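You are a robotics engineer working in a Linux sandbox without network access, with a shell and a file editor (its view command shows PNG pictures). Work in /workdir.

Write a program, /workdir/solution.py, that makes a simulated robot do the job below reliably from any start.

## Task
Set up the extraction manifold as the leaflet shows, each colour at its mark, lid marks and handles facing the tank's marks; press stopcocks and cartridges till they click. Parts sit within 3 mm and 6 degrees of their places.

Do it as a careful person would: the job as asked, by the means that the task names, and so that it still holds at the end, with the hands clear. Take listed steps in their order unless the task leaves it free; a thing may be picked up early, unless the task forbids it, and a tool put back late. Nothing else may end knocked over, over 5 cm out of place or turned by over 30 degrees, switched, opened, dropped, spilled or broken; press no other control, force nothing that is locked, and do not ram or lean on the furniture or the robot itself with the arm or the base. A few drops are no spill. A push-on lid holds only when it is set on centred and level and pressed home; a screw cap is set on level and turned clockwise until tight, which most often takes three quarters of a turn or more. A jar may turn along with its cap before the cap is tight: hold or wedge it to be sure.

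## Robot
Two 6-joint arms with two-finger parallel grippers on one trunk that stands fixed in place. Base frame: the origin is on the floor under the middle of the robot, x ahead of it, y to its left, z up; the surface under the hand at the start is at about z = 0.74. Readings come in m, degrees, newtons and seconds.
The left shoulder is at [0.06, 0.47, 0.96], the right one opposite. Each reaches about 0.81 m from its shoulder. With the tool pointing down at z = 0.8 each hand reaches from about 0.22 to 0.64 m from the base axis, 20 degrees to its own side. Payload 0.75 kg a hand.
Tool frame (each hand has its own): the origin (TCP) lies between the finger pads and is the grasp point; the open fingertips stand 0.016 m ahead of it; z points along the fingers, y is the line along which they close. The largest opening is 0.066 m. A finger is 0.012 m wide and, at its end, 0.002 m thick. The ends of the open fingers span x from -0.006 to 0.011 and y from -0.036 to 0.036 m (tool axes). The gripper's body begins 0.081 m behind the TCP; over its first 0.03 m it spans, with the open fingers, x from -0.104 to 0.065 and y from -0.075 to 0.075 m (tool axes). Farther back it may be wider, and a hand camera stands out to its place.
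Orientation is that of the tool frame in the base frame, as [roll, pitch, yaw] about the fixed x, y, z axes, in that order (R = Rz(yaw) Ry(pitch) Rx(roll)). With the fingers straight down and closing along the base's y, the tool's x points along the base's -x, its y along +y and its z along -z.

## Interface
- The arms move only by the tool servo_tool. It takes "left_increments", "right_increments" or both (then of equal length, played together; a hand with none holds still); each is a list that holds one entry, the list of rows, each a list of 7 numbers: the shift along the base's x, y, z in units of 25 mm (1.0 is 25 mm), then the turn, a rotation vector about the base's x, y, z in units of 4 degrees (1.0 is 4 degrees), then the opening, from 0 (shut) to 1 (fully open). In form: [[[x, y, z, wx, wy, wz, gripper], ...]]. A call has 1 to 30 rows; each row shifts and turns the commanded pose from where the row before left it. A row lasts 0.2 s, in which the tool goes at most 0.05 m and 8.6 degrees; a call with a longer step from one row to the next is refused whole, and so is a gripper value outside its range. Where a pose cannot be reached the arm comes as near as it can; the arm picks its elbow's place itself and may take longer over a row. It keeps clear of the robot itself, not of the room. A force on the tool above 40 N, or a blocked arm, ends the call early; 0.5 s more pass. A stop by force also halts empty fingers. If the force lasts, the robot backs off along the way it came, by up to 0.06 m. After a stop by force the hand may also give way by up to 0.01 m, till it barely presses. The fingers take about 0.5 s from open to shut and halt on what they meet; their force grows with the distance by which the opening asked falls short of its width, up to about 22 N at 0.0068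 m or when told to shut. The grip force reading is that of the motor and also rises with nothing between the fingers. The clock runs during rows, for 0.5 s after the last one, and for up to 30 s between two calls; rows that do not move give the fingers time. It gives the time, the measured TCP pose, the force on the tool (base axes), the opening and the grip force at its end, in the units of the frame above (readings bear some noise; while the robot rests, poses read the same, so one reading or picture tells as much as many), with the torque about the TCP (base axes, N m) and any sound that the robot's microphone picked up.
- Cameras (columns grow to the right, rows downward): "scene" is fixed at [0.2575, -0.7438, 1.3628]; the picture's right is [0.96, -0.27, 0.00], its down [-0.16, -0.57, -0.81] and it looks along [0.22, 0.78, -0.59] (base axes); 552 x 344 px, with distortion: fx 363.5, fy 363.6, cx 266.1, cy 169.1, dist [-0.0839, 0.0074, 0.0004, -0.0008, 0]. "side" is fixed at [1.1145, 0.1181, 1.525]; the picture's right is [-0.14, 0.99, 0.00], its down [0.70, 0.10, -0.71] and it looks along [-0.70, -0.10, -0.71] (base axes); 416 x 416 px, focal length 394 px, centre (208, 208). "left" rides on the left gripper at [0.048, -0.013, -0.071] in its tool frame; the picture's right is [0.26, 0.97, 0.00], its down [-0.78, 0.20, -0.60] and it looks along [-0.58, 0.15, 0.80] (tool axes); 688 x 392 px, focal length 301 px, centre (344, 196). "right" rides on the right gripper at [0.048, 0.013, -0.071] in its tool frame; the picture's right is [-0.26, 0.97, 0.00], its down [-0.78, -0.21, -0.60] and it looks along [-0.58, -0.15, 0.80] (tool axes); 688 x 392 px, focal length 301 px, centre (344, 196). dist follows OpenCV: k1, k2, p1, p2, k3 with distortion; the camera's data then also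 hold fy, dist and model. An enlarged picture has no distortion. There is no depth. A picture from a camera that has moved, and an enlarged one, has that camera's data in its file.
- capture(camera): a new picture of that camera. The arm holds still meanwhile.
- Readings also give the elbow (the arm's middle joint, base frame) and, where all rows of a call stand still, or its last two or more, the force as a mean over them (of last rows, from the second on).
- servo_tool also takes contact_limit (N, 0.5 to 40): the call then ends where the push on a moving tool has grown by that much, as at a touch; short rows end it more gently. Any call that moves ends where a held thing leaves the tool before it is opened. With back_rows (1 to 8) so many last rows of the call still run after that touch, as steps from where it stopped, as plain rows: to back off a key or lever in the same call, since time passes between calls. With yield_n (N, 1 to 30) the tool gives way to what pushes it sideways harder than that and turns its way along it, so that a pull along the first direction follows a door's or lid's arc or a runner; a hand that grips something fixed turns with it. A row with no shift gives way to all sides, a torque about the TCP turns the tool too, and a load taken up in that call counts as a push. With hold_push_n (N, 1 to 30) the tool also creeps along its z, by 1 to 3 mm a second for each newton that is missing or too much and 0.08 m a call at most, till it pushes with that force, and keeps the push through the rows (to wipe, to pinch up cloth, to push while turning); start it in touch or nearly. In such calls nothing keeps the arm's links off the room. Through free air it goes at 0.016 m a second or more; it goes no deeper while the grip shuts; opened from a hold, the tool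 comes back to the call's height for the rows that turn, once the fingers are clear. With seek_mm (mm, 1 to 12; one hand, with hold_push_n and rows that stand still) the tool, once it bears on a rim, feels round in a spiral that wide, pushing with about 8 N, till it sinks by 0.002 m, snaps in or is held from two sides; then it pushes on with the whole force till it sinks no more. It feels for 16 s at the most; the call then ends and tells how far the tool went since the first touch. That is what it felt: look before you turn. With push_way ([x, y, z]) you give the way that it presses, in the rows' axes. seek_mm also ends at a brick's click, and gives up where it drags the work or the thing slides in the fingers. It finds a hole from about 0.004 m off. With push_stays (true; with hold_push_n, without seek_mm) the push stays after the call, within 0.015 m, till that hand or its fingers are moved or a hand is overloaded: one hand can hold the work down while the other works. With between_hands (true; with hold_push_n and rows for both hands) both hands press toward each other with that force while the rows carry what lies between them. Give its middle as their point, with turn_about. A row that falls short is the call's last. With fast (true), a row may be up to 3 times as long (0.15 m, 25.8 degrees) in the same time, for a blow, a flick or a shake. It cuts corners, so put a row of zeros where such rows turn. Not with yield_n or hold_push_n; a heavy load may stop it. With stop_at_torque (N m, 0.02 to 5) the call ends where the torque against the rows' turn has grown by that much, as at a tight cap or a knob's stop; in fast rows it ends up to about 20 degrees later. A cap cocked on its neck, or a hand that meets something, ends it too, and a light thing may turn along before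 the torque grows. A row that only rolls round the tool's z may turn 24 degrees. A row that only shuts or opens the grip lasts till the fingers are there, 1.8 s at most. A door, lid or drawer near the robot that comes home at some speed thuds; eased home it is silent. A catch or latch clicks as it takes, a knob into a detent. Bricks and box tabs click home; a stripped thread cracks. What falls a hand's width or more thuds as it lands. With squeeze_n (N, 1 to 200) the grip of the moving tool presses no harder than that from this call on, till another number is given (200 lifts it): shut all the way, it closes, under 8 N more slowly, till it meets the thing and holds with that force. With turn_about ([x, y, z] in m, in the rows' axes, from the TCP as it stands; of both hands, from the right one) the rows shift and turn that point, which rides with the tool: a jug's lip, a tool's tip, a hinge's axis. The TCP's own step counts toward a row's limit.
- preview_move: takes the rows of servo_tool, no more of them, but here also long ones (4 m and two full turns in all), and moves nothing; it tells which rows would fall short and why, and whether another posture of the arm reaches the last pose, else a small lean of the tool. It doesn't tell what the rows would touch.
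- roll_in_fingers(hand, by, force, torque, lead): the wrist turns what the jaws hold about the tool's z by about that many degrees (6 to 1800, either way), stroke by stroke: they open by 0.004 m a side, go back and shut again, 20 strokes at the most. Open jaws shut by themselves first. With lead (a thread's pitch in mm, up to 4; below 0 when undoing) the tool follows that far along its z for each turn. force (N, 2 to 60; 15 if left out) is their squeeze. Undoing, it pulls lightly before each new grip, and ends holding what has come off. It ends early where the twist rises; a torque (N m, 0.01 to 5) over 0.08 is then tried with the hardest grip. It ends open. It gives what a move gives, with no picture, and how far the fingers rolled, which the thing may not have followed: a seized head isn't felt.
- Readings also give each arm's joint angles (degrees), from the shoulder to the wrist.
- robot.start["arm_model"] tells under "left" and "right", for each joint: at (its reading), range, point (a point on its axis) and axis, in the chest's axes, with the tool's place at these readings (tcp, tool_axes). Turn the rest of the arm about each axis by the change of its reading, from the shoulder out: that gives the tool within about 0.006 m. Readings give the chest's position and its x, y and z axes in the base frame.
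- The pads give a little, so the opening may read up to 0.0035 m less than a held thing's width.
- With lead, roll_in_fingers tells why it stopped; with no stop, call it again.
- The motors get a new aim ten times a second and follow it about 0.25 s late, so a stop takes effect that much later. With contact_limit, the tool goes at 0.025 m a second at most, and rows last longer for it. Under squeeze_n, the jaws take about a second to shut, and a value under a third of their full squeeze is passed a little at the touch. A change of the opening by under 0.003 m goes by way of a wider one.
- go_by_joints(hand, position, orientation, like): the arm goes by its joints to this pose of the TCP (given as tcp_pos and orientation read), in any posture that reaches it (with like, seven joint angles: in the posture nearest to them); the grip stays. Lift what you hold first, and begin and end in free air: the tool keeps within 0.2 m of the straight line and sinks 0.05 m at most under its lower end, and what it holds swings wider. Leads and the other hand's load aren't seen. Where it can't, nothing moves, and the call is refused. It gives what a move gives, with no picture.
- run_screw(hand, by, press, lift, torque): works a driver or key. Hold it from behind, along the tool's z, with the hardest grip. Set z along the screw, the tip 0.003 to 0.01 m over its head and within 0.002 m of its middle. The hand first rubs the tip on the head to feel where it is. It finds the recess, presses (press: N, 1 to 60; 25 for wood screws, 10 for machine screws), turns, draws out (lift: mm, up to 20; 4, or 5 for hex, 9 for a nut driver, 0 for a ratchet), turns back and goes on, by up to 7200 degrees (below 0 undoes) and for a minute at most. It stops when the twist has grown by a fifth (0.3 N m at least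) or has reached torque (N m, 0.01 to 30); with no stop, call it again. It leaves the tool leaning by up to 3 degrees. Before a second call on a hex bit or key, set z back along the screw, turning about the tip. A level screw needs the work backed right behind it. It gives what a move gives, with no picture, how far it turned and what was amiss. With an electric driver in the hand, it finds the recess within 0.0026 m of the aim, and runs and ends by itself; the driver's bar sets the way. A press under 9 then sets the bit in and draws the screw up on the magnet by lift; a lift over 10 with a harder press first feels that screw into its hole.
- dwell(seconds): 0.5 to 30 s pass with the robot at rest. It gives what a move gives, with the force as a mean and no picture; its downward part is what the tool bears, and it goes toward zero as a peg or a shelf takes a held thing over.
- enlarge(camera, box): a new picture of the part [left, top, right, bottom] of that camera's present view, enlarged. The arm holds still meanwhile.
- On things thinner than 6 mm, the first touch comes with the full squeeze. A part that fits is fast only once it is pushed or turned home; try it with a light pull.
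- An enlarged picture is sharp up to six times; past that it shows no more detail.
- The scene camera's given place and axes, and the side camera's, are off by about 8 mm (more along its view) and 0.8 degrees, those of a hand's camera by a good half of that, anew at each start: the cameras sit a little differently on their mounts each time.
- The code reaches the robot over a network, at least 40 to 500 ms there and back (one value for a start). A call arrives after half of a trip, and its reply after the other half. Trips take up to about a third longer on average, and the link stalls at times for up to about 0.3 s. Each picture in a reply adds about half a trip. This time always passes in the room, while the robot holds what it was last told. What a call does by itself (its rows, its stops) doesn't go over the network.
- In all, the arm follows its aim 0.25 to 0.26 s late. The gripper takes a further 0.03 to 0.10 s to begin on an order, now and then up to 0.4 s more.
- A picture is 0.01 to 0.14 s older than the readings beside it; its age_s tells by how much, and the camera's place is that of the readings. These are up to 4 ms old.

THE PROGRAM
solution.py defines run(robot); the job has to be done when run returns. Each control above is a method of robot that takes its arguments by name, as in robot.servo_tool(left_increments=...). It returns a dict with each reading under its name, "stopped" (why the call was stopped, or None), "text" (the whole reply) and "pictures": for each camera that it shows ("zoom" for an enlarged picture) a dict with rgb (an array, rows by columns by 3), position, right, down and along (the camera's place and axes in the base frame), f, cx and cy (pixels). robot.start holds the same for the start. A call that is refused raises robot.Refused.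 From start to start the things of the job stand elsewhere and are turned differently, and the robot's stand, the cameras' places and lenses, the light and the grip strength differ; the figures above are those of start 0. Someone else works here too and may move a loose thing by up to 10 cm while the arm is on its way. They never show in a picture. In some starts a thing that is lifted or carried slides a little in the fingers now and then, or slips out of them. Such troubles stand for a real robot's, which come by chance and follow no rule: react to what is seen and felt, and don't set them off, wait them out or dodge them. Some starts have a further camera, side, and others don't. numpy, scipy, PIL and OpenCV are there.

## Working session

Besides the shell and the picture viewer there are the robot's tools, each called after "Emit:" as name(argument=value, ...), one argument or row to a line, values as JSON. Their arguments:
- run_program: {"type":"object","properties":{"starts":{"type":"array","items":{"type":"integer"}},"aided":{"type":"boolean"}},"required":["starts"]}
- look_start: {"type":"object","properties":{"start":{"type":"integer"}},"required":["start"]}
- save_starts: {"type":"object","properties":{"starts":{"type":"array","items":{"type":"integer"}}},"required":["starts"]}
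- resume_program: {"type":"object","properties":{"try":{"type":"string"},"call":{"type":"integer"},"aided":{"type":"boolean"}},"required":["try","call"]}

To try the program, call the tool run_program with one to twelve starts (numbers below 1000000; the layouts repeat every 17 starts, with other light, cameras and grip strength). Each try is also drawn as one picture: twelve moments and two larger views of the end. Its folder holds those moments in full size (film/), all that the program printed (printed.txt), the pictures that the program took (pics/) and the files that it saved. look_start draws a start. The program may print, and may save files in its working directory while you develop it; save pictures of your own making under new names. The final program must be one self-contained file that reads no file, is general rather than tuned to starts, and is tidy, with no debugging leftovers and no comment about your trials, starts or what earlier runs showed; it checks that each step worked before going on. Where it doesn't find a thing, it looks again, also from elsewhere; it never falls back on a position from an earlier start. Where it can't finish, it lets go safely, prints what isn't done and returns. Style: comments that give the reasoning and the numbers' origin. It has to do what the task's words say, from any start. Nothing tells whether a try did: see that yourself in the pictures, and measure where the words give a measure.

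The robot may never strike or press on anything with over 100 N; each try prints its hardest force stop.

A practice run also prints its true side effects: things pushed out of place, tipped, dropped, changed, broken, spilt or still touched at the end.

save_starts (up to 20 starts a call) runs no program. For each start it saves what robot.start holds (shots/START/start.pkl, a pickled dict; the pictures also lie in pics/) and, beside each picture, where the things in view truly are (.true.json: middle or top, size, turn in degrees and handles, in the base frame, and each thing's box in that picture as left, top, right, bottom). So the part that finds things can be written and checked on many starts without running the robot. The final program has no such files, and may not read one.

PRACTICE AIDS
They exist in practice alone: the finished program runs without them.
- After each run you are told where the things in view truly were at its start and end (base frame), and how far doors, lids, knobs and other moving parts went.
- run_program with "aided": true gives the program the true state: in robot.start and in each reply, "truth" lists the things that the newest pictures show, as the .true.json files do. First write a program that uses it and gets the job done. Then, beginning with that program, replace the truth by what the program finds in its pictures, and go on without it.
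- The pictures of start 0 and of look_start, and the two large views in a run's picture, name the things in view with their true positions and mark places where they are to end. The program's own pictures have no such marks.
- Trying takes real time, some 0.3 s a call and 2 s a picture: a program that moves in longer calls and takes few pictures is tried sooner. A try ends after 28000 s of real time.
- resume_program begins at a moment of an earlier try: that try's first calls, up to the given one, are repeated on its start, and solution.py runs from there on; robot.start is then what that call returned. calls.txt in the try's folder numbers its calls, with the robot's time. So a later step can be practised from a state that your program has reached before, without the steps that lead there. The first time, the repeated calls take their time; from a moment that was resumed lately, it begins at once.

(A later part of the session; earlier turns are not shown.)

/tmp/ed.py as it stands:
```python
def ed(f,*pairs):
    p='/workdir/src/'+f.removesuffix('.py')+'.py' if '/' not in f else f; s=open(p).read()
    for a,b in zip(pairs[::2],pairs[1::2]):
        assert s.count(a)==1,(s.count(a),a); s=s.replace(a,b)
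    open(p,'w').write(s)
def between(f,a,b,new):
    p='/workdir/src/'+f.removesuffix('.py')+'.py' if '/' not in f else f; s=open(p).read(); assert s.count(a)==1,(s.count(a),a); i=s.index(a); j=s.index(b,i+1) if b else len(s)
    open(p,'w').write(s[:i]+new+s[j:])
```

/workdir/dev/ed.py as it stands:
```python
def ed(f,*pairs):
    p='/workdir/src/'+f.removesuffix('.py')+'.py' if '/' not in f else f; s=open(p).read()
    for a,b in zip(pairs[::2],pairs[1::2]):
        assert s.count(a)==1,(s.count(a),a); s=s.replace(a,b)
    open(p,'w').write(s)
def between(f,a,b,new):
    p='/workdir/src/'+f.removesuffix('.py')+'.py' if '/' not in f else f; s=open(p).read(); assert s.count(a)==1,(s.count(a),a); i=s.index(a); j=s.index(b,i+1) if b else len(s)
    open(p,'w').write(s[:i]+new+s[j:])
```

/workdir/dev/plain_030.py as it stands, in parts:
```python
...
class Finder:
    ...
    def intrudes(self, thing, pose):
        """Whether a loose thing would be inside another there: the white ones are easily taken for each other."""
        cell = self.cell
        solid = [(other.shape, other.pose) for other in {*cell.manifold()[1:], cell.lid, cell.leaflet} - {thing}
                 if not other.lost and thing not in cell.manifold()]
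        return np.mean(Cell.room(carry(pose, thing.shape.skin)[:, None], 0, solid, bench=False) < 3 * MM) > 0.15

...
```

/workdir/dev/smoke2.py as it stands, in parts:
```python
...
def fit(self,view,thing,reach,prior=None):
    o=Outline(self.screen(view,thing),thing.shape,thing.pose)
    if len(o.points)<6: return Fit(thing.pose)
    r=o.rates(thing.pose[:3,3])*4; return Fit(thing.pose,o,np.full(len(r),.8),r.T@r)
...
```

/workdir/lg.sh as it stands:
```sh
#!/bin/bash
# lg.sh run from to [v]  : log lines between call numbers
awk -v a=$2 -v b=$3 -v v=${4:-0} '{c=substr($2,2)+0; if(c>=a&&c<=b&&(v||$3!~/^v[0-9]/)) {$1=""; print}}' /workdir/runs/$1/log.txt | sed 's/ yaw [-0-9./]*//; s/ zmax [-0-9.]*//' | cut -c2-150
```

```bash
cd /workdir; ./lg.sh 031_start128 272 277 1 | head -8; ./lg.sh 031_start128 292 302 1| head -10; grep -h -A3 PUSH runs/031_*/log.txt | grep " v[0-9]* . rack" | cut -c1-110; ./lg.sh 031_start134 311 461 | grep -v -E "settle|grip|vantage|END" | cut -c1-130 | head -50
```

```text
c274 v60 r rack m0.69 n27 [-4.2 2.2 -2.2 0.1 -0. 0.5] err [-2.1 -3.9 -1.5] tilt 0.2/0
c274 LOSE rack sight_lying
c274 TROUBLE the rack is not where it was thought to be
c275 grip left 66.0 66.1 [-0.6 -1. -0.3]
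c276 grip right 22.8 22.8 [-0. -0.1 0.3]
c277 FOUND tank err [2.4 -4.4 2.5] tilt 0.1/0
c277 vantage 60
c294 v66 r rack m0.76 n32 [-1.7 1.5 -3.5 0.1 -0.1 -0.3] err [0.3 -4.5 -2.8] tilt 0.1/0
c297 settle right 3 [0.1 -0.2 1.5 -0.1 0. 0.1]
c300 settle right 3 [0.1 -0.6 2.9 -0. -0.1 -0.2]
c301 grip right 12.8 12.9 [0.7 1.3 -0.1]
c302 grip right 23.0 22.8 [0.3 -0.2 0.2]
575s c285 v68 r rack m0.72 n37 [-0.4 1.6 -0.1 0.1 0. 0.2] err [3.7 -6.5 0.7] tilt 0.2/0 yaw -90.9/-90.0
542s c255 v56 l rack m0.79 n31 [0. -0.2 -3.3 -0.1 -0.1 0.2] err [-3.8 -1.4 -2.4] tilt 0.1/0 yaw -97.9/-98.0
483s c274 v60 r rack m0.69 n27 [-4.2 2.2 -2.2 0.1 -0. 0.5] err [-2.1 -3.9 -1.5] tilt 0.2/0 yaw -83.8/96.0
503s c284 v63 r rack m0.71 n27 [-4.4 2.6 -2.4 0.1 -0. -0. ] err [-2.2 -4.2 -1.2] tilt 0.1/0 yaw -84.0/96.0
524s c294 v66 r rack m0.76 n32 [-1.7 1.5 -3.5 0.1 -0.1 -0.3] err [0.3 -4.5 -2.8] tilt 0.1/0 yaw -84.3/96.0
558s c310 v69 l rack m0.73 n37 [0.3 0.5 -1.4 -0.1 -0.1 0.6] err [3.3 -5.2 -0.6] tilt 0.2/0 yaw -83.3/97.0
615s c394 v62 l rack m0.74 n99 [1.1 -0.5 -1.2 -0.1 -0.1 0.1] err [5.5 0.1 0.2] tilt 0.0/0 yaw 106.8/107.0
649s c412 v65 l rack m0.93 n103 [0.8 -0.2 -0.1 0.2 -0.5 -0.8] err [5.4 0.4 1.7] tilt 0.7/0 yaw 105.9/106.0
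551s c309 v61 r rack m0.75 n41 [0.7 0.3 -2. 0. -0.1 -0.8] err [2.1 2.6 -1.3] tilt 0.1/0 yaw -87.5/-87.0
583s c323 v64 l rack m0.81 n97 [0.4 1.3 -0.8 -0. 0.1 -0.2] err [1.6 3.3 -0.7] tilt 0.3/0 yaw -86.9/-87.0
c311 TAP True off [0.3 0.2 -1.1] ang [-0.2 -0.3 -0.8] truly [0.8 0.4 0.4] tilt 0
c311 CENTRED True x0.4 y[0.8 -0.8] true [-0.1 0.4] tubes x0.2 y[1.4 1.7 0.1 0.5] max 1.7 cpu 2
c311 INSTALL lid
c311 PLAN lid 3.6L(-1,z26 l10) [336.4 -45. 741.5] cpu 13
c322 PLAN lid 3.9L(-0,z26 l10) [373.7 -5.4 741.5] cpu 15
c331 PLAN lid 1.4R(20,z37 l30)
c342 PLAN lid -0.9R(21,z37 l30)
c347 MEASURE True off [0.9 2.7 51.2] ang [0.8 0.4 -0.1] truly [0.9 -1.6 51.6] tilt 1
c352 MEASURE True off [1.2 0.4 24.5] ang [0.3 -0.6 -0.2] truly [-1.1 -1.6 24.6] tilt 1
c360 MEASURE True off [-1. 0.8 17.1] ang [-1.7 1. -0.1] truly [-0.1 0.4 17.6] tilt 2
c369 MEASURE True off [2.4 3.7 14.9] ang [3.5 -2.4 -1.7] truly [0.9 -1.6 15.6] tilt 4
c376 MEASURE True off [2.2 1.2 11.4] ang [4.9 -3.1 -1.7] truly [-0.1 -1.6 13.6] tilt 6
c383 MEASURE True off [0.7 0.5 23.6] ang [2.1 -1.1 -1. ] truly [-0.1 -0.6 25.6] tilt 3
c383 TROUBLE the right arm does not reach
c387 PLAN lid 3.4R(21,z37 l20) [339.8 -70.7 741.5] cpu 13
c394 PLAN lid 0.9R(3,z27 l40^)
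c404 PLAN lid -0.3R(2,z26 l40^)
c409 MEASURE True off [1. 0.5 46.6] ang [0.2 0.5 0. ] truly [1.9 -1.5 47.6] tilt 1
c412 MEASURE True off [-0.8 0.7 25.7] ang [0.1 0.1 0.1] truly [1.8 0.5 26.6] tilt 0
c417 MEASURE True off [-0.2 0.1 16.7] ang [0.9 0.1 0. ] truly [0.8 0.4 17.6] tilt 1
c425 MEASURE True off [0.4 0.8 16.8] ang [1.4 -0.2 -0.1] truly [1.9 -0.5 17.6] tilt 2
c434 MEASURE True off [-0.8 -0.4 16.1] ang [0.4 0.1 0.3] truly [0.8 0.4 16.6] tilt 0
c434 ENTERED 22.0 off [-0.8 -0.4 16.1] ang [0.4 0.1 0.3] cpu 5
c439 MEASURE True off [-0.3 0.1 0.2] ang [0.1 0. 0.1] truly [0.9 -0.6 0.5] tilt 0
c439 RESULT lid True truly [0.9 -0.6 0.5] tilt 0 cpu 63
c457 TROUBLE None
c459 INSTALL red stopcock
```

```bash
cd /workdir; ls; cat mk.sh; wc -l src/*.py; grep -n "def sight_lying" -A45 src/k_steps.py
```

```text
__pycache__
dev
f.sh
lc.sh
lg.sh
mk.sh
mont.py
pics
pr.py
runs
shots
solution.py
src
start0
tab.py
tr.py
#!/bin/bash
# usage: mk.sh [extra files]
cd /workdir; cat src/*.py "$@" > solution.py; python3 -m py_compile solution.py
   115 src/a_geometry.py
   150 src/b_shapes.py
   137 src/c_models.py
   268 src/d_vision.py
   130 src/e_kinematics.py
   239 src/f_arm.py
   238 src/g_cell.py
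   352 src/h_find.py
   338 src/i_plan.py
   163 src/j_parts.py
   186 src/k_steps.py
   355 src/l_fit.py
   144 src/m_job.py
  2815 total
26:    def sight_lying(self, arm, part):
27-        cell = self.cell
28-        view = cell.view(arm, part.corners, 15 * MM)
29-        fit = cell.fit(view, part, 15 * MM)
30-        if part.light and (fit.merit < 0.72 or fit.colour_evidence < 0):
31-            pixel = view.project(carry(part.pose, part.tint))[0]
32-            other = self.finder.try_rests(view, part, pixel, part.corners[:, 2].min())
33-            fit = other if other.merit > SPOTTED and other.evidence > fit.evidence + 5 else fit
34-        # Half hidden, a small part shows few good edges; that they lie where expected makes up for it.
35-        moved = np.linalg.norm(carry(fit.pose, part.shape.middle) - part.middle)
36-        stayed = part.light and fit.merit > 0.35 and moved < 4 * MM
37-        if stayed or fit.sound and (part.light or fit.count > 30 and not self.finder.intrudes(part, fit.pose)):
38-            cell.place(part, fit.pose)
39-        else:
40-            cell.lose(part)
41-        return not part.lost
42-
43-    def sight_held(self, arm, part):
44-        """See, with either arm's camera, how the part sits in the fingers."""
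45-        cell, holder = self.cell, self.cell.holder(part)
46-        if holder.gap < EMPTY:
47-            raise Trouble(f"the {part.name} has slipped out")
48-        view = cell.view(arm, part.corners, 15 * MM)
49-        reach, prior = (8 * MM, held_prior(arm)) if arm is holder else (15 * MM, belief(6, 6, 6, 6))
50-        cell.reconsider([view], part, reach, prior)
51-        fit = cell.fit(view, part, reach, prior)
52-        if fit.sound:
53-            cell.place(part, fit.pose)
54-        return fit.sound
55-
56-    def close_on(self, arm, part, grasp):
57-        """Grip the part; does not, and says so, if a close look shows that the grasp needs planning anew."""
58-        try:
59-            return self.reach_for(arm, part, grasp)
60-        except Trouble:
61-            part.grasps, part.far_grasps = part.grasps.shunning(grasp), part.far_grasps.shunning(grasp)
62-            raise
63-
64-    def reach_for(self, arm, part, grasp):
65-        pose, width = grasp.poses[0], grasp.widths[0]
66-        arm.opening = part.opening(width)
67-        self.cell.go(arm, arm.joints_for(part.pose @ pose @ shift(z=-APPROACH)))
68-        covered = self.cell.lid.seated and part in self.cell.manifold()
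69-        if not self.sight(arm, self.cell.lid if covered else part):
70-            return False
71-        target, hand = part.pose @ pose, Hand.at(arm.opening)
```

```bash
cd /workdir; grep -n "class Centrer" -A140 src/l_fit.py; grep -n "def centre_rack" -B2 -A50 src/*.py
```

```text
298:class Centrer(Gauge):
299-    POSTS = np.array([(x, 0, POST_TOP - 4) for x in span(2 * POST_X)]) * MM  # where they are pushed
300-
301-    def __init__(self, handler, planner):
302-        cell, self.handler, self.planner = handler.cell, handler, planner
303-        super().__init__(cell, cell.left, cell.rack, cell.rack.seat)
304-
305-    def strays(self, xs):
306-        """How far the points of the deck's middle line at these x (mm) are from their places, in the tank's axes."""
307-        points = np.array([(x, 0, RACK_DECK) for x in xs]) * MM
308-        return (carry(inverse(self.at(0)) @ self.part.pose, points) - points) * [1, 1, 0]
309-
310-    def centred(self):
311-        """Look from two sides. Of the 2 mm that the holes may be off, 0.7 are kept for the measurement's error."""
312-        for arm in self.cell.arms:
313-            self.arm, self.watcher, arm.opening = self.cell.other(arm), arm, WIDE_OPEN
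314-            for joints in self.ranked(itertools.islice(self.planner.vantages(arm, self.part), 60))[:5]:
315-                with contextlib.suppress(Trouble):
316-                    self.cell.go(arm, joints)
317-                    break
318-        seen = self.measure(10 * MM)
319-        middle, spin = self.strays([0])[0].clip(-2 * MM, 2 * MM), np.clip(self.spin(), -1 * DEG, 1 * DEG)
320-        self.part.pose = self.at(0) @ shift(*middle) @ turn(2, spin)  # flat on the floor, and within its play
321-        if not seen:
322-            raise Trouble("the rack is not in sight")
323-        return np.linalg.norm(self.strays(SEATS.values()), axis=1).max() < 1.3 * MM
324-
325-    def best_push(self):
326-        """The plan for the push that helps most. Along the rack it moves both ends, across only its own."""
327-        ends, plans = self.strays(self.POSTS[:, 0] / MM) / MM, [Plan()]
328-        for arm, (post, own, other) in itertools.product(self.cell.arms, zip(self.POSTS / MM, ends, ends[::-1])):
329-            grasps = round_grasps(post[0], post[2], POST_WIDTH + 6, range(0, 60, 10), deep=3)
330-            pushes = -grasps.poses[:, :3, 1] * (grasps.poses[:, :3, 1] @ own)[:, None]
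331-            gains = np.sum(ends ** 2) - np.sum((own + pushes) ** 2 + (other + pushes * [1, 0, 0]) ** 2, axis=1)
332-            grasps.poses[:, :3, 3] += 0.4 * pushes * MM  # a little beyond, as the fingers stop at the hand's middle
333-            way = (self.at(0) @ grasps.poses)[:, None] @ shift(z=np.array([0, -0.4, -1]) * APPROACH)
334-            costs = reach(arm, way) + np.where(gains > 0.8, -gains, np.inf)
335-            grasps = grasps.plus(self.planner.crowding(self.part, way, grasps.widths, costs))
336-            plans.append(Plan(grasps.costs.min(), arm, grasps.cheapest(1)))
337-        return min(plans)
338-
339-    def push(self, arm, grasp):
340-        cell, pose, opening = self.cell, grasp.poses[0], self.part.opening(grasp.widths[0])
341-        post = self.POSTS[int(pose[0, 3] > 0)]
342-        finger = np.sign(self.strays([post[0] / MM])[0] @ pose[:3, 1])
343-        cell.park(cell.other(arm))
344-        arm.opening = opening
345-        cell.go(arm, arm.joints_for(self.at(0) @ pose @ shift(z=-APPROACH)))
346-        if not self.handler.sight(arm, self.part):
347-            return
348-        target = self.at(0) @ pose
349-        arm.settle(target @ shift(z=-17 * MM), 1.2 * MM, loose=target[:3, 2])
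350-        arm.settle(target, 1.5 * MM, tries=3)
351-        arm.grip(POST_WIDTH * MM + 2 * max(finger * carry(inverse(arm.hand) @ self.at(0), post)[1], 0))
352-        arm.grip(opening)
353-        self.handler.withdraw(arm)
354-
355-
src/m_job.py-87-                return
src/m_job.py-88-
src/m_job.py:89:    def centre_rack(self):
src/m_job.py-90-        """Putting the tubes in pushes the rack about."""
src/m_job.py-91-        centrer = Centrer(self.handler, self.planner)
src/m_job.py-92-        for _ in range(4):
src/m_job.py-93-            try:
src/m_job.py-94-                self.finder.search([self.cell.tank])
src/m_job.py-95-                if self.cell.tank.lost or centrer.centred() or not (plan := centrer.best_push()) < Plan():
src/m_job.py-96-                    return
src/m_job.py-97-                centrer.push(plan.arm, plan.grasp)
src/m_job.py-98-            except Trouble as trouble:
src/m_job.py-99-                print(f"rack: {trouble}")
src/m_job.py-100-                self.recover(self.cell.rack, give_up=True)
src/m_job.py-101-
src/m_job.py-102-    def due(self):
src/m_job.py-103-        """The parts still missing from the first step that is not done."""
src/m_job.py-104-        return next(filter(None, ([part for part in step if not part.seated] for step in self.steps)), [])
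src/m_job.py-105-
src/m_job.py-106-    def assemble(self):
src/m_job.py-107-        cell, tries = self.cell, collections.Counter()
src/m_job.py-108-        self.finder.survey()
src/m_job.py-109-        unsure = list(cell.cartridges)
src/m_job.py-110-        while self.due() or (unsure and cell.missing_clicks > 0):
src/m_job.py-111-            # A pop does not tell where it came from: then the cartridges are pressed again, one after the other.
src/m_job.py-112-            part = min(self.due(), key=tries.__getitem__) if self.due() else unsure.pop()
src/m_job.py-113-            if tries[part] == 3:
src/m_job.py-114-                return
src/m_job.py-115-            tries[part] += 1
src/m_job.py-116-            if part.stopcock and not part.lost and part.corners[:, 2].min() > BENCH + BOARD_TOP * MM / 2:
src/m_job.py-117-                for cartridge in cell.cartridges:  # the fingers may nudge the board that the part lies on
src/m_job.py-118-                    self.secure(cartridge)
src/m_job.py-119-            self.install(part)
src/m_job.py-120-            if part in cell.tubes and all(tube.seated for tube in cell.tubes):
src/m_job.py-121-                self.centre_rack()
src/m_job.py-122-            if part.seated and part.stopcock and abs(part.stopcock.spin) > 4.5 * DEG:
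src/m_job.py-123-                self.install(part.stopcock)
src/m_job.py-124-
src/m_job.py-125-    def stand_back(self):
src/m_job.py-126-        for arm in self.cell.arms * 2:
src/m_job.py-127-            with contextlib.suppress(Trouble):
src/m_job.py-128-                if arm.load:
src/m_job.py-129-                    self.recover(arm.load, give_up=True)
src/m_job.py-130-                self.cell.park(arm)
src/m_job.py-131-
src/m_job.py-132-
src/m_job.py-133-def run(robot):
src/m_job.py-134-    job = Job(robot)
src/m_job.py-135-    try:
src/m_job.py-136-        job.assemble()
src/m_job.py-137-    except Exception as trouble:  # whatever it was, the hands are still to let go and stand clear
src/m_job.py-138-        print(f"Stopped: {trouble!r}")
src/m_job.py-139-    job.stand_back()
```

```bash
cd /workdir; sed -n 1,26p src/k_steps.py; sed -n 1,88p src/m_job.py; grep -n "def intrudes" -A16 src/h_find.py; grep -n "def lose" -A22 src/g_cell.py; grep -n "def place" -A26 src/g_cell.py; grep -n "sound" src/d_vision.py src/g_cell.py
```

```text
# ------------------------------------------------------------------------------------------
# Taking, passing on and letting go.
# ------------------------------------------------------------------------------------------

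EMPTY = 4 * MM  # shut fingers that read less than this hold none of the parts


def held_prior(arm):
    """How well a held part's pose is known: the pads centre it, but it may slide and swing between them."""
    frame = np.kron(np.eye(2), arm.hand[:3, :3])
    return frame @ np.diag(np.r_[np.array([3, 1, 3]) * MM, np.array([4, 10, 4]) * DEG] ** -2.0) @ frame.T


class Handler:
    def __init__(self, cell, finder):
        self.cell, self.finder = cell, finder

    def sight(self, arm, part):
        """A close look at the part; tells whether it was about as thought."""
        before = part.pose @ shift(*part.shape.middle)
        if not (self.sight_held if self.cell.holder(part) else self.sight_lying)(arm, part):
            raise Trouble(f"the {part.name} is not where it was thought to be")
        distance, angle = apart(before, part.pose @ shift(*part.shape.middle))
        return distance < 9 * MM and angle < 10 * DEG

    def sight_lying(self, arm, part):
# ------------------------------------------------------------------------------------------
# The job.
# ------------------------------------------------------------------------------------------

class Job:
    def __init__(self, robot):
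        self.cell = cell = Cell(robot)
        self.finder, self.planner = Finder(cell), Planner(cell)
        self.handler = Handler(cell, self.finder)
        self.steps = [[cell.rack], cell.tubes, [cell.lid], cell.stopcocks, cell.cartridges]  # as on the leaflet
        self.slides = []  # the poses from which the tank has been slid

    def advance(self, part):
        """Take the part one move nearer to its seat."""
        cell, handler = self.cell, self.handler
        plan = self.planner.plan(part)
        if not plan < Plan():
            self.make_way(part)
        elif plan.arm.load is not part:
            handler.pick(plan.arm, part, plan.grasp)
        elif plan.next_grasp:
            handler.hand_over(part, plan)
        elif plan.site is not None:
            handler.lay_down(plan.arm, plan.site)
        else:
            (Plugger if part.stopcock else Fitter)(handler, self.planner, plan.arm).fit_in()
        if cell.holder(part) and not part.plugged:
            handler.sight_held(cell.holder(part), part)

    def make_way(self, part):
        cell, plan = self.cell, Plan()
        loose = not (part.plugged or cell.holder(part))
        if loose and len(self.slides) < 4:
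            plan = self.planner.making_way(part, (self.slides + [cell.tank.pose])[0])
        if not plan < Plan():
            part.lost = loose  # it may lie otherwise than it seemed to
            raise Trouble(f"there is no way to take the {part.name} to its place")
        self.slides.append(cell.tank.pose)
        self.handler.slide_tank(plan)

    def put_aside(self, part):
        plan = self.planner.stopover(part)
        if not plan < Plan():
            raise Trouble(f"there is no room to lay the {part.name} down")
        self.handler.lay_down(plan.arm, plan.site)

    def secure(self, cartridge):
        """One that leans on the board near the bench's edge would roll off at a jolt: lay it down farther in."""
        if cartridge.lost or cartridge.handled or not 5 * DEG < np.arcsin(abs(cartridge.pose[2, 2])) < 30 * DEG:
            return
        if np.abs(self.cell.bench - cartridge.middle[:2]).min() < CARTRIDGE_TOP * MM:
            with contextlib.suppress(Trouble):
                plan = self.planner.stopover(cartridge)
                if plan.cost < HOPELESS and self.handler.pick(plan.arm, cartridge, plan.grasp):
                    self.handler.sight_held(plan.arm, cartridge)
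                    self.handler.lay_down(plan.arm, plan.site)
            self.recover(cartridge, give_up=True)

    def install(self, part):
        """Take the part to its seat; one that is plugged already is gripped, pressed and turned right again."""
        part.seated, troubles = False, 0
        for _ in range(16):
            try:
                self.finder.search([part, part.base])
                if part.lost or part.base.lost or part not in self.due():
                    break
                self.advance(part)
            except Trouble as trouble:
                print(f"{part.name}: {trouble}")
                troubles += 1
                self.recover(part, give_up=troubles % 3 == 0)
            if part.seated or troubles >= (4 if part.plugged else 6):
                break
        if not part.seated:
            self.recover(part, give_up=True)
            part.seated = part.plugged

    def recover(self, part, give_up):
        for _ in range(3):
            with contextlib.suppress(Trouble):
                self.handler.get_clear()
                holder = self.cell.holder(part)
                if holder:
                    seen = any(self.handler.sight_held(arm, part) for arm in (holder, self.cell.other(holder)))
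                    if give_up or not seen:
                        self.put_aside(part)
                return

201:    def intrudes(self, thing, pose):
202-        """Whether a loose thing would be inside another there: the white ones are easily taken for each other."""
203-        cell = self.cell
204-        solid = [(other.shape, other.pose) for other in {*cell.manifold()[1:], cell.lid, cell.leaflet} - {thing}
205-                 if not other.lost and thing not in cell.manifold()]
206-        return np.mean(Cell.room(carry(pose, thing.shape.skin)[:, None], 0, solid, bench=False) < 3 * MM) > 0.15
207-
208-    def plausible(self, thing, fit):
209-        """A thing that may have fallen, and lie on any side, must be seen from two places."""
210-        cell, eye = self.cell, fit.outline.view.pose
211-        if thing in cell.manifold():
212-            return True
213-        if self.intrudes(thing, fit.pose):
214-            return False
215-        others = (cell.fit(view, thing, 5 * MM, belief(3, 3, 4, 2), fit.pose)
216-                  for view in self.scanned if apart(view.pose, eye)[0] > 0.1)
217-        return not thing.handled or any(min(other.merit, fit.merit) > 0.67 and other.count > 80 for other in others)
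95:    def lose(self, thing):
96-        for other in self.manifold() if thing in self.manifold() else [thing]:
97-            other.lost = True
98-
99-    @property
100-    def missing_clicks(self):
101-        return sum(part.seated for part in self.stopcocks + self.cartridges) - self.left.clicks - self.right.clicks
102-
103-    # ---- keeping clear ----
104-
105-    def obstacles(self, but=(), arm=None):
106-        """(shape, pose) of all known things but some, and of an arm."""
107-        found = [(thing.shape, thing.pose) for thing in self.known(but)] + [(TRUNK, np.eye(4))]
108-        if arm:
109-            found += [(Hand.at(arm.gap).body, arm.hand), (FOREARM_SHAPE, arm.linkage.base @ links(arm.joints)[1])]
110-        return found
111-
112-    @staticmethod
113-    def room(points, radii, obstacles, bench=True, most=ROOMY):
114-        """For each set of balls (sets by points by 3), the least distance to the obstacles and the bench."""
115-        flat = points.reshape(-1, 3)
116-        far = most + np.max(radii)
117-        distances = np.minimum(flat[:, 2] - BENCH if bench else far, np.full(len(flat), far))
69:    def place(self, thing, pose, alone=False):
70-        """Note a new pose of the thing; what is assembled with it goes along."""
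71-        if thing.pose is not None and thing in self.manifold() and not alone:
72-            change = pose @ inverse(thing.pose)
73-            for other in self.manifold():
74-                other.pose, other.lost = change @ other.pose, False
75-        thing.pose, thing.lost = pose, False
76-        arm = self.holder(thing)
77-        if arm:
78-            arm.in_hand = inverse(arm.hand) @ pose
79-
80-    @contextlib.contextmanager
81-    def supposing(self, thing, pose):
82-        """Think for a while of the thing as lying at this pose."""
83-        holder, poses = self.holder(thing), {other: other.pose for other in self.known()}
84-        if holder:
85-            holder.load = None
86-        self.place(thing, pose)
87-        try:
88-            yield
89-        finally:
90-            for other in poses:
91-                other.pose = poses[other]
92-            if holder:
93-                holder.load = thing
94-
95-    def lose(self, thing):
src/d_vision.py:206:    def sound(self):
src/g_cell.py:224:                total = sum(evidence(fit) for fit in fits_at(pose) if fit.sound)
```

```bash
cd /workdir; sed -n 195,215p src/d_vision.py; cat > dev/e_.py <<'EOF'
from ed import *
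ed('k_steps', """        if stayed or fit.sound and (part.light or fit.count > 30 and not self.finder.intrudes(part, fit.pose)):
""", """        distinct = part.light or part.seated or fit.count > 30 and not self.finder.intrudes(part, fit.pose)
        if stayed or fit.sound and distinct:
""")
EOF
cd dev; python3 e_.py; cd ..; ./mk.sh; awk 'length>120' solution.py; tail -12 solution.py; cd dev; timeout 120 python3 smoke2.py 10 | tail -5; cd ..; diff dev/plain_030.py solution.py | head -150
```

```text
        counted = hits[(paints != GLASS) | (np.sum(hits[paints == GLASS] - 0.55) > 0)]
        self.count, self.support = len(counted), counted.sum() / max(len(counted), 1)
        # How many more points lie on edges than the four in ten that clutter may give: of all, and of the coloured.
        self.evidence, self.colour_evidence = np.sum(counted - 0.4), np.sum(hits[paints <= BLUE] - 0.4)

    @property
    def merit(self):
        """Support, marked down where so few points show that they might lie on edges by chance."""
        return self.support * self.count / (self.count + 8)

    @property
    def sound(self):
        """Good enough to bear out a thing that was expected there."""
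        return self.support > 0.53 and self.merit > 0.39

    def verdict(self, least):
        """The step from the pose that the edges alone ask for, and its inverse covariance.

        Edge points are not independent, and the models' sizes are a percent off. So no fit is better than
        least across the view, and none tells distance or foreshortening well.
        """
def run(robot):
    job = Job(robot)
    try:
        job.assemble()
    except Exception as trouble:  # whatever it was, the hands are still to let go and stand clear
        print(f"Stopped: {trouble!r}")
    job.stand_back()
    undone = [f"the {part.name} is not in its place" for step in job.steps for part in step if not part.seated]
    undone += ["a stopcock or cartridge has not clicked"] * (job.cell.missing_clicks > 0)
    undone += [f"the {part.name}'s handle is askew" for part in job.cell.stopcocks
               if part.seated and abs(part.spin) > 6 * DEG]
    print("Not done: " + "; ".join(undone) if undone else "The manifold is set up.")
rr1.3 rr0.3 rt0.0 rt-1.0 yt0.0 yt-1.0 gt0.0 gt-1.0 bt0.3 bt-0.7 ll0.5 ll-0.6 rs1.9 rs1.8 rs-1.0 ys3.4 ys3.4 ys-0.2 gs0.3 gs-0.8 bs2.0 bs1.8 bs-0.9 rc1.0 rc-0.5 rs1.4 rs-1.0 yc0.3 yc-0.8 gc0.3 gc-0.7 bc1.5 bc0.3 The manifold is set up.
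10 [235, 170] 58
9,10c9,11
< 3. Over its seat, both cameras measure the part against what it goes into. Stopcocks and cartridges are
<    pressed till their clicks are heard, and the handles are turned to the marks (Fitter, Plugger).
---
> 3. Over its seat, both cameras measure the part against what it goes into. The filled rack is centred in the
>    tank; stopcocks and cartridges are pressed till their clicks are heard, and the handles are turned to the
>    marks (Fitter, Centrer, Plugger).
274c275
< POST_X, POST_TOP, RACK_FLOOR, RACK_DECK = 94, 90, 4, 50
---
> POST_X, POST_WIDTH, POST_TOP, RACK_FLOOR, RACK_DECK = 94, 12, 90, 4, 50
292c293
<     posts = [Round(WHITE, (RACK_DECK, POST_TOP), 6, at=(side * POST_X, 0)) for side in (-1, 1)]
---
>     posts = [Round(WHITE, (RACK_DECK, POST_TOP), POST_WIDTH / 2, at=(x, 0)) for x in span(2 * POST_X)]
2048c2049,2050
<         grasps = [round_grasps(x, POST_TOP - down, 12, range(0, 70, 10), abs(skew) / 60, around=(90 + skew, 270 + skew))
---
>         grasps = [round_grasps(x, POST_TOP - down, POST_WIDTH, range(0, 70, 10), abs(skew) / 60,
>                                around=(90 + skew, 270 + skew))
2165c2167,2168
<         if stayed or fit.sound and (part.light or fit.count > 30 and not self.finder.intrudes(part, fit.pose)):
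---
>         distinct = part.light or part.seated or fit.count > 30 and not self.finder.intrudes(part, fit.pose)
>         if stayed or fit.sound and distinct:
2606a2610,2673
> # Centring the rack. It has 2 mm of play either way in the tank, and a tube 1 mm in the rack,
> # which may add up to more than the 3 mm allowed. The fingers move far more finely than the arm:
> # so the hand stands still round a post, and closes till one finger has pushed it to its place.
> # ------------------------------------------------------------------------------------------
> 
> class Centrer(Gauge):
>     POSTS = np.array([(x, 0, POST_TOP - 4) for x in span(2 * POST_X)]) * MM  # where they are pushed
> 
>     def __init__(self, handler, planner):
>         cell, self.handler, self.planner = handler.cell, handler, planner
>         super().__init__(cell, cell.left, cell.rack, cell.rack.seat)
> 
>     def strays(self, xs):
>         """How far the points of the deck's middle line at these x (mm) are from their places, in the tank's axes."""
>         points = np.array([(x, 0, RACK_DECK) for x in xs]) * MM
>         return (carry(inverse(self.at(0)) @ self.part.pose, points) - points) * [1, 1, 0]
> 
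>     def centred(self):
>         """Look from two sides. Of the 2 mm that the holes may be off, 0.7 are kept for the measurement's error."""
>         for arm in self.cell.arms:
>             self.arm, self.watcher, arm.opening = self.cell.other(arm), arm, WIDE_OPEN
>             for joints in self.ranked(itertools.islice(self.planner.vantages(arm, self.part), 60))[:5]:
>                 with contextlib.suppress(Trouble):
>                     self.cell.go(arm, joints)
>                     break
>         seen = self.measure(10 * MM)
>         middle, spin = self.strays([0])[0].clip(-2 * MM, 2 * MM), np.clip(self.spin(), -1 * DEG, 1 * DEG)
>         self.part.pose = self.at(0) @ shift(*middle) @ turn(2, spin)  # flat on the floor, and within its play
>         if not seen:
>             raise Trouble("the rack is not in sight")
>         return np.linalg.norm(self.strays(SEATS.values()), axis=1).max() < 1.3 * MM
> 
>     def best_push(self):
>         """The plan for the push that helps most. Along the rack it moves both ends, across only its own."""
>         ends, plans = self.strays(self.POSTS[:, 0] / MM) / MM, [Plan()]
>         for arm, (post, own, other) in itertools.product(self.cell.arms, zip(self.POSTS / MM, ends, ends[::-1])):
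>             grasps = round_grasps(post[0], post[2], POST_WIDTH + 6, range(0, 60, 10), deep=3)
>             pushes = -grasps.poses[:, :3, 1] * (grasps.poses[:, :3, 1] @ own)[:, None]
>             gains = np.sum(ends ** 2) - np.sum((own + pushes) ** 2 + (other + pushes * [1, 0, 0]) ** 2, axis=1)
>             grasps.poses[:, :3, 3] += 0.4 * pushes * MM  # a little beyond, as the fingers stop at the hand's middle
>             way = (self.at(0) @ grasps.poses)[:, None] @ shift(z=np.array([0, -0.4, -1]) * APPROACH)
>             costs = reach(arm, way) + np.where(gains > 0.8, -gains, np.inf)
>             grasps = grasps.plus(self.planner.crowding(self.part, way, grasps.widths, costs))
>             plans.append(Plan(grasps.costs.min(), arm, grasps.cheapest(1)))
>         return min(plans)
> 
>     def push(self, arm, grasp):
>         cell, pose, opening = self.cell, grasp.poses[0], self.part.opening(grasp.widths[0])
>         post = self.POSTS[int(pose[0, 3] > 0)]
>         finger = np.sign(self.strays([post[0] / MM])[0] @ pose[:3, 1])
>         cell.park(cell.other(arm))
>         arm.opening = opening
>         cell.go(arm, arm.joints_for(self.at(0) @ pose @ shift(z=-APPROACH)))
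>         if not self.handler.sight(arm, self.part):
>             return
>         target = self.at(0) @ pose
>         arm.settle(target @ shift(z=-17 * MM), 1.2 * MM, loose=target[:3, 2])
>         arm.settle(target, 1.5 * MM, tries=3)
>         arm.grip(POST_WIDTH * MM + 2 * max(finger * carry(inverse(arm.hand) @ self.at(0), post)[1], 0))
>         arm.grip(opening)
>         self.handler.withdraw(arm)
> 
> 
> # ------------------------------------------------------------------------------------------
2693a2761,2773
>     def centre_rack(self):
>         """Putting the tubes in pushes the rack about."""
>         centrer = Centrer(self.handler, self.planner)
>         for _ in range(4):
>             try:
>                 self.finder.search([self.cell.tank])
>                 if self.cell.tank.lost or centrer.centred() or not (plan := centrer.best_push()) < Plan():
>                     return
>                 centrer.push(plan.arm, plan.grasp)
>             except Trouble as trouble:
>                 print(f"rack: {trouble}")
>                 self.recover(self.cell.rack, give_up=True)
> 
2711a2792,2793
>             if part in cell.tubes and all(tube.seated for tube in cell.tubes):
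>                 self.centre_rack()
```

```bash
cd /workdir; grep -n "seated" src/*.py | head -50; grep -n "\.sight(" src/*.py; grep -n "^class \|light" src/j_parts.py src/g_cell.py src/c_models.py | head -50
```

```text
src/a_geometry.py:7:2. For each part a grasp is chosen with which it can be taken and seated, passing it from hand to hand or
src/g_cell.py:20:        self.seated = False
src/g_cell.py:33:        return belief(15, 2, 0.2, 6) if self.flat or (self.seated and self.plate) else belief(10, 3, 6, 8)
src/g_cell.py:67:        return [self.tank] + [part for part in self.known() if part.seated or part.plugged]
src/g_cell.py:101:        return sum(part.seated for part in self.stopcocks + self.cartridges) - self.left.clicks - self.right.clicks
src/h_find.py:181:        ground = thing.pose[2, 3] if thing.seated else BENCH + 4 * MM
src/h_find.py:185:            if thing.handled and not thing.seated:
src/h_find.py:249:        loose = [part for part in cell.small if not part.seated and not cell.holder(part)]
src/h_find.py:307:            part.plugged, part.seated = bool(part.stopcock), not part.stopcock
src/h_find.py:315:            if part.lost and part.offered and not (part.seated or part.plugged or part.base.lost):
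src/h_find.py:320:            covered = (thing is cell.rack and thing.seated) or (thing is cell.tank and cell.lid.seated)
src/j_parts.py:54:        """Its pose when seated, turned as it is now."""
src/k_steps.py:37:        distinct = part.light or part.seated or fit.count > 30 and not self.finder.intrudes(part, fit.pose)
src/k_steps.py:69:        covered = self.cell.lid.seated and part in self.cell.manifold()
src/k_steps.py:146:        self.sight(arm, cell.lid if cell.lid.seated else tank)
src/l_fit.py:15:        """How far each point of the part's foot is from its place when seated."""
src/l_fit.py:189:        part.pose, part.seated = shift(*play) @ part.base.pose @ part.seat @ turn(2, self.spin()), True
src/l_fit.py:243:            stopcock.plugged, stopcock.seated, stopcock.lost = False, False, not seen
src/l_fit.py:251:            if cell.missing_clicks > 0 and part.stopcock.seated:
src/m_job.py:61:        part.seated, troubles = False, 0
src/m_job.py:72:            if part.seated or troubles >= (4 if part.plugged else 6):
src/m_job.py:74:        if not part.seated:
src/m_job.py:76:            part.seated = part.plugged
src/m_job.py:104:        return next(filter(None, ([part for part in step if not part.seated] for step in self.steps)), [])
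src/m_job.py:120:            if part in cell.tubes and all(tube.seated for tube in cell.tubes):
src/m_job.py:122:            if part.seated and part.stopcock and abs(part.stopcock.spin) > 4.5 * DEG:
src/m_job.py:140:    undone = [f"the {part.name} is not in its place" for step in job.steps for part in step if not part.seated]
src/m_job.py:143:               if part.seated and abs(part.spin) > 6 * DEG]
src/k_steps.py:70:        if not self.sight(arm, self.cell.lid if covered else part):
src/k_steps.py:124:        self.sight(arm, part)
src/k_steps.py:146:        self.sight(arm, cell.lid if cell.lid.seated else tank)
src/l_fit.py:346:        if not self.handler.sight(arm, self.part):
src/j_parts.py:5:class Part(Thing):
src/j_parts.py:7:    light = False   # goes easily from hand to hand
src/j_parts.py:31:                       for catch in self.catches for end in (-1, 1) if not self.light]
src/j_parts.py:65:class Tank(Part):
src/j_parts.py:77:class Rack(Part):
src/j_parts.py:95:class Lid(Part):
src/j_parts.py:109:class SmallPart(Part):
src/j_parts.py:110:    light, droops = True, ()
src/j_parts.py:129:class Tube(SmallPart):
src/j_parts.py:143:class Stopcock(SmallPart):
src/j_parts.py:153:class Cartridge(SmallPart):
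src/g_cell.py:9:class Thing:
src/g_cell.py:41:class Cell:
src/c_models.py:110:class Hand:
```

```bash
cd /workdir; cp solution.py dev/plain_032.py; grep -c "truth\|MAXCALLS" solution.py; wc solution.py
```

```text
0
  2816  18893 152816 solution.py
```

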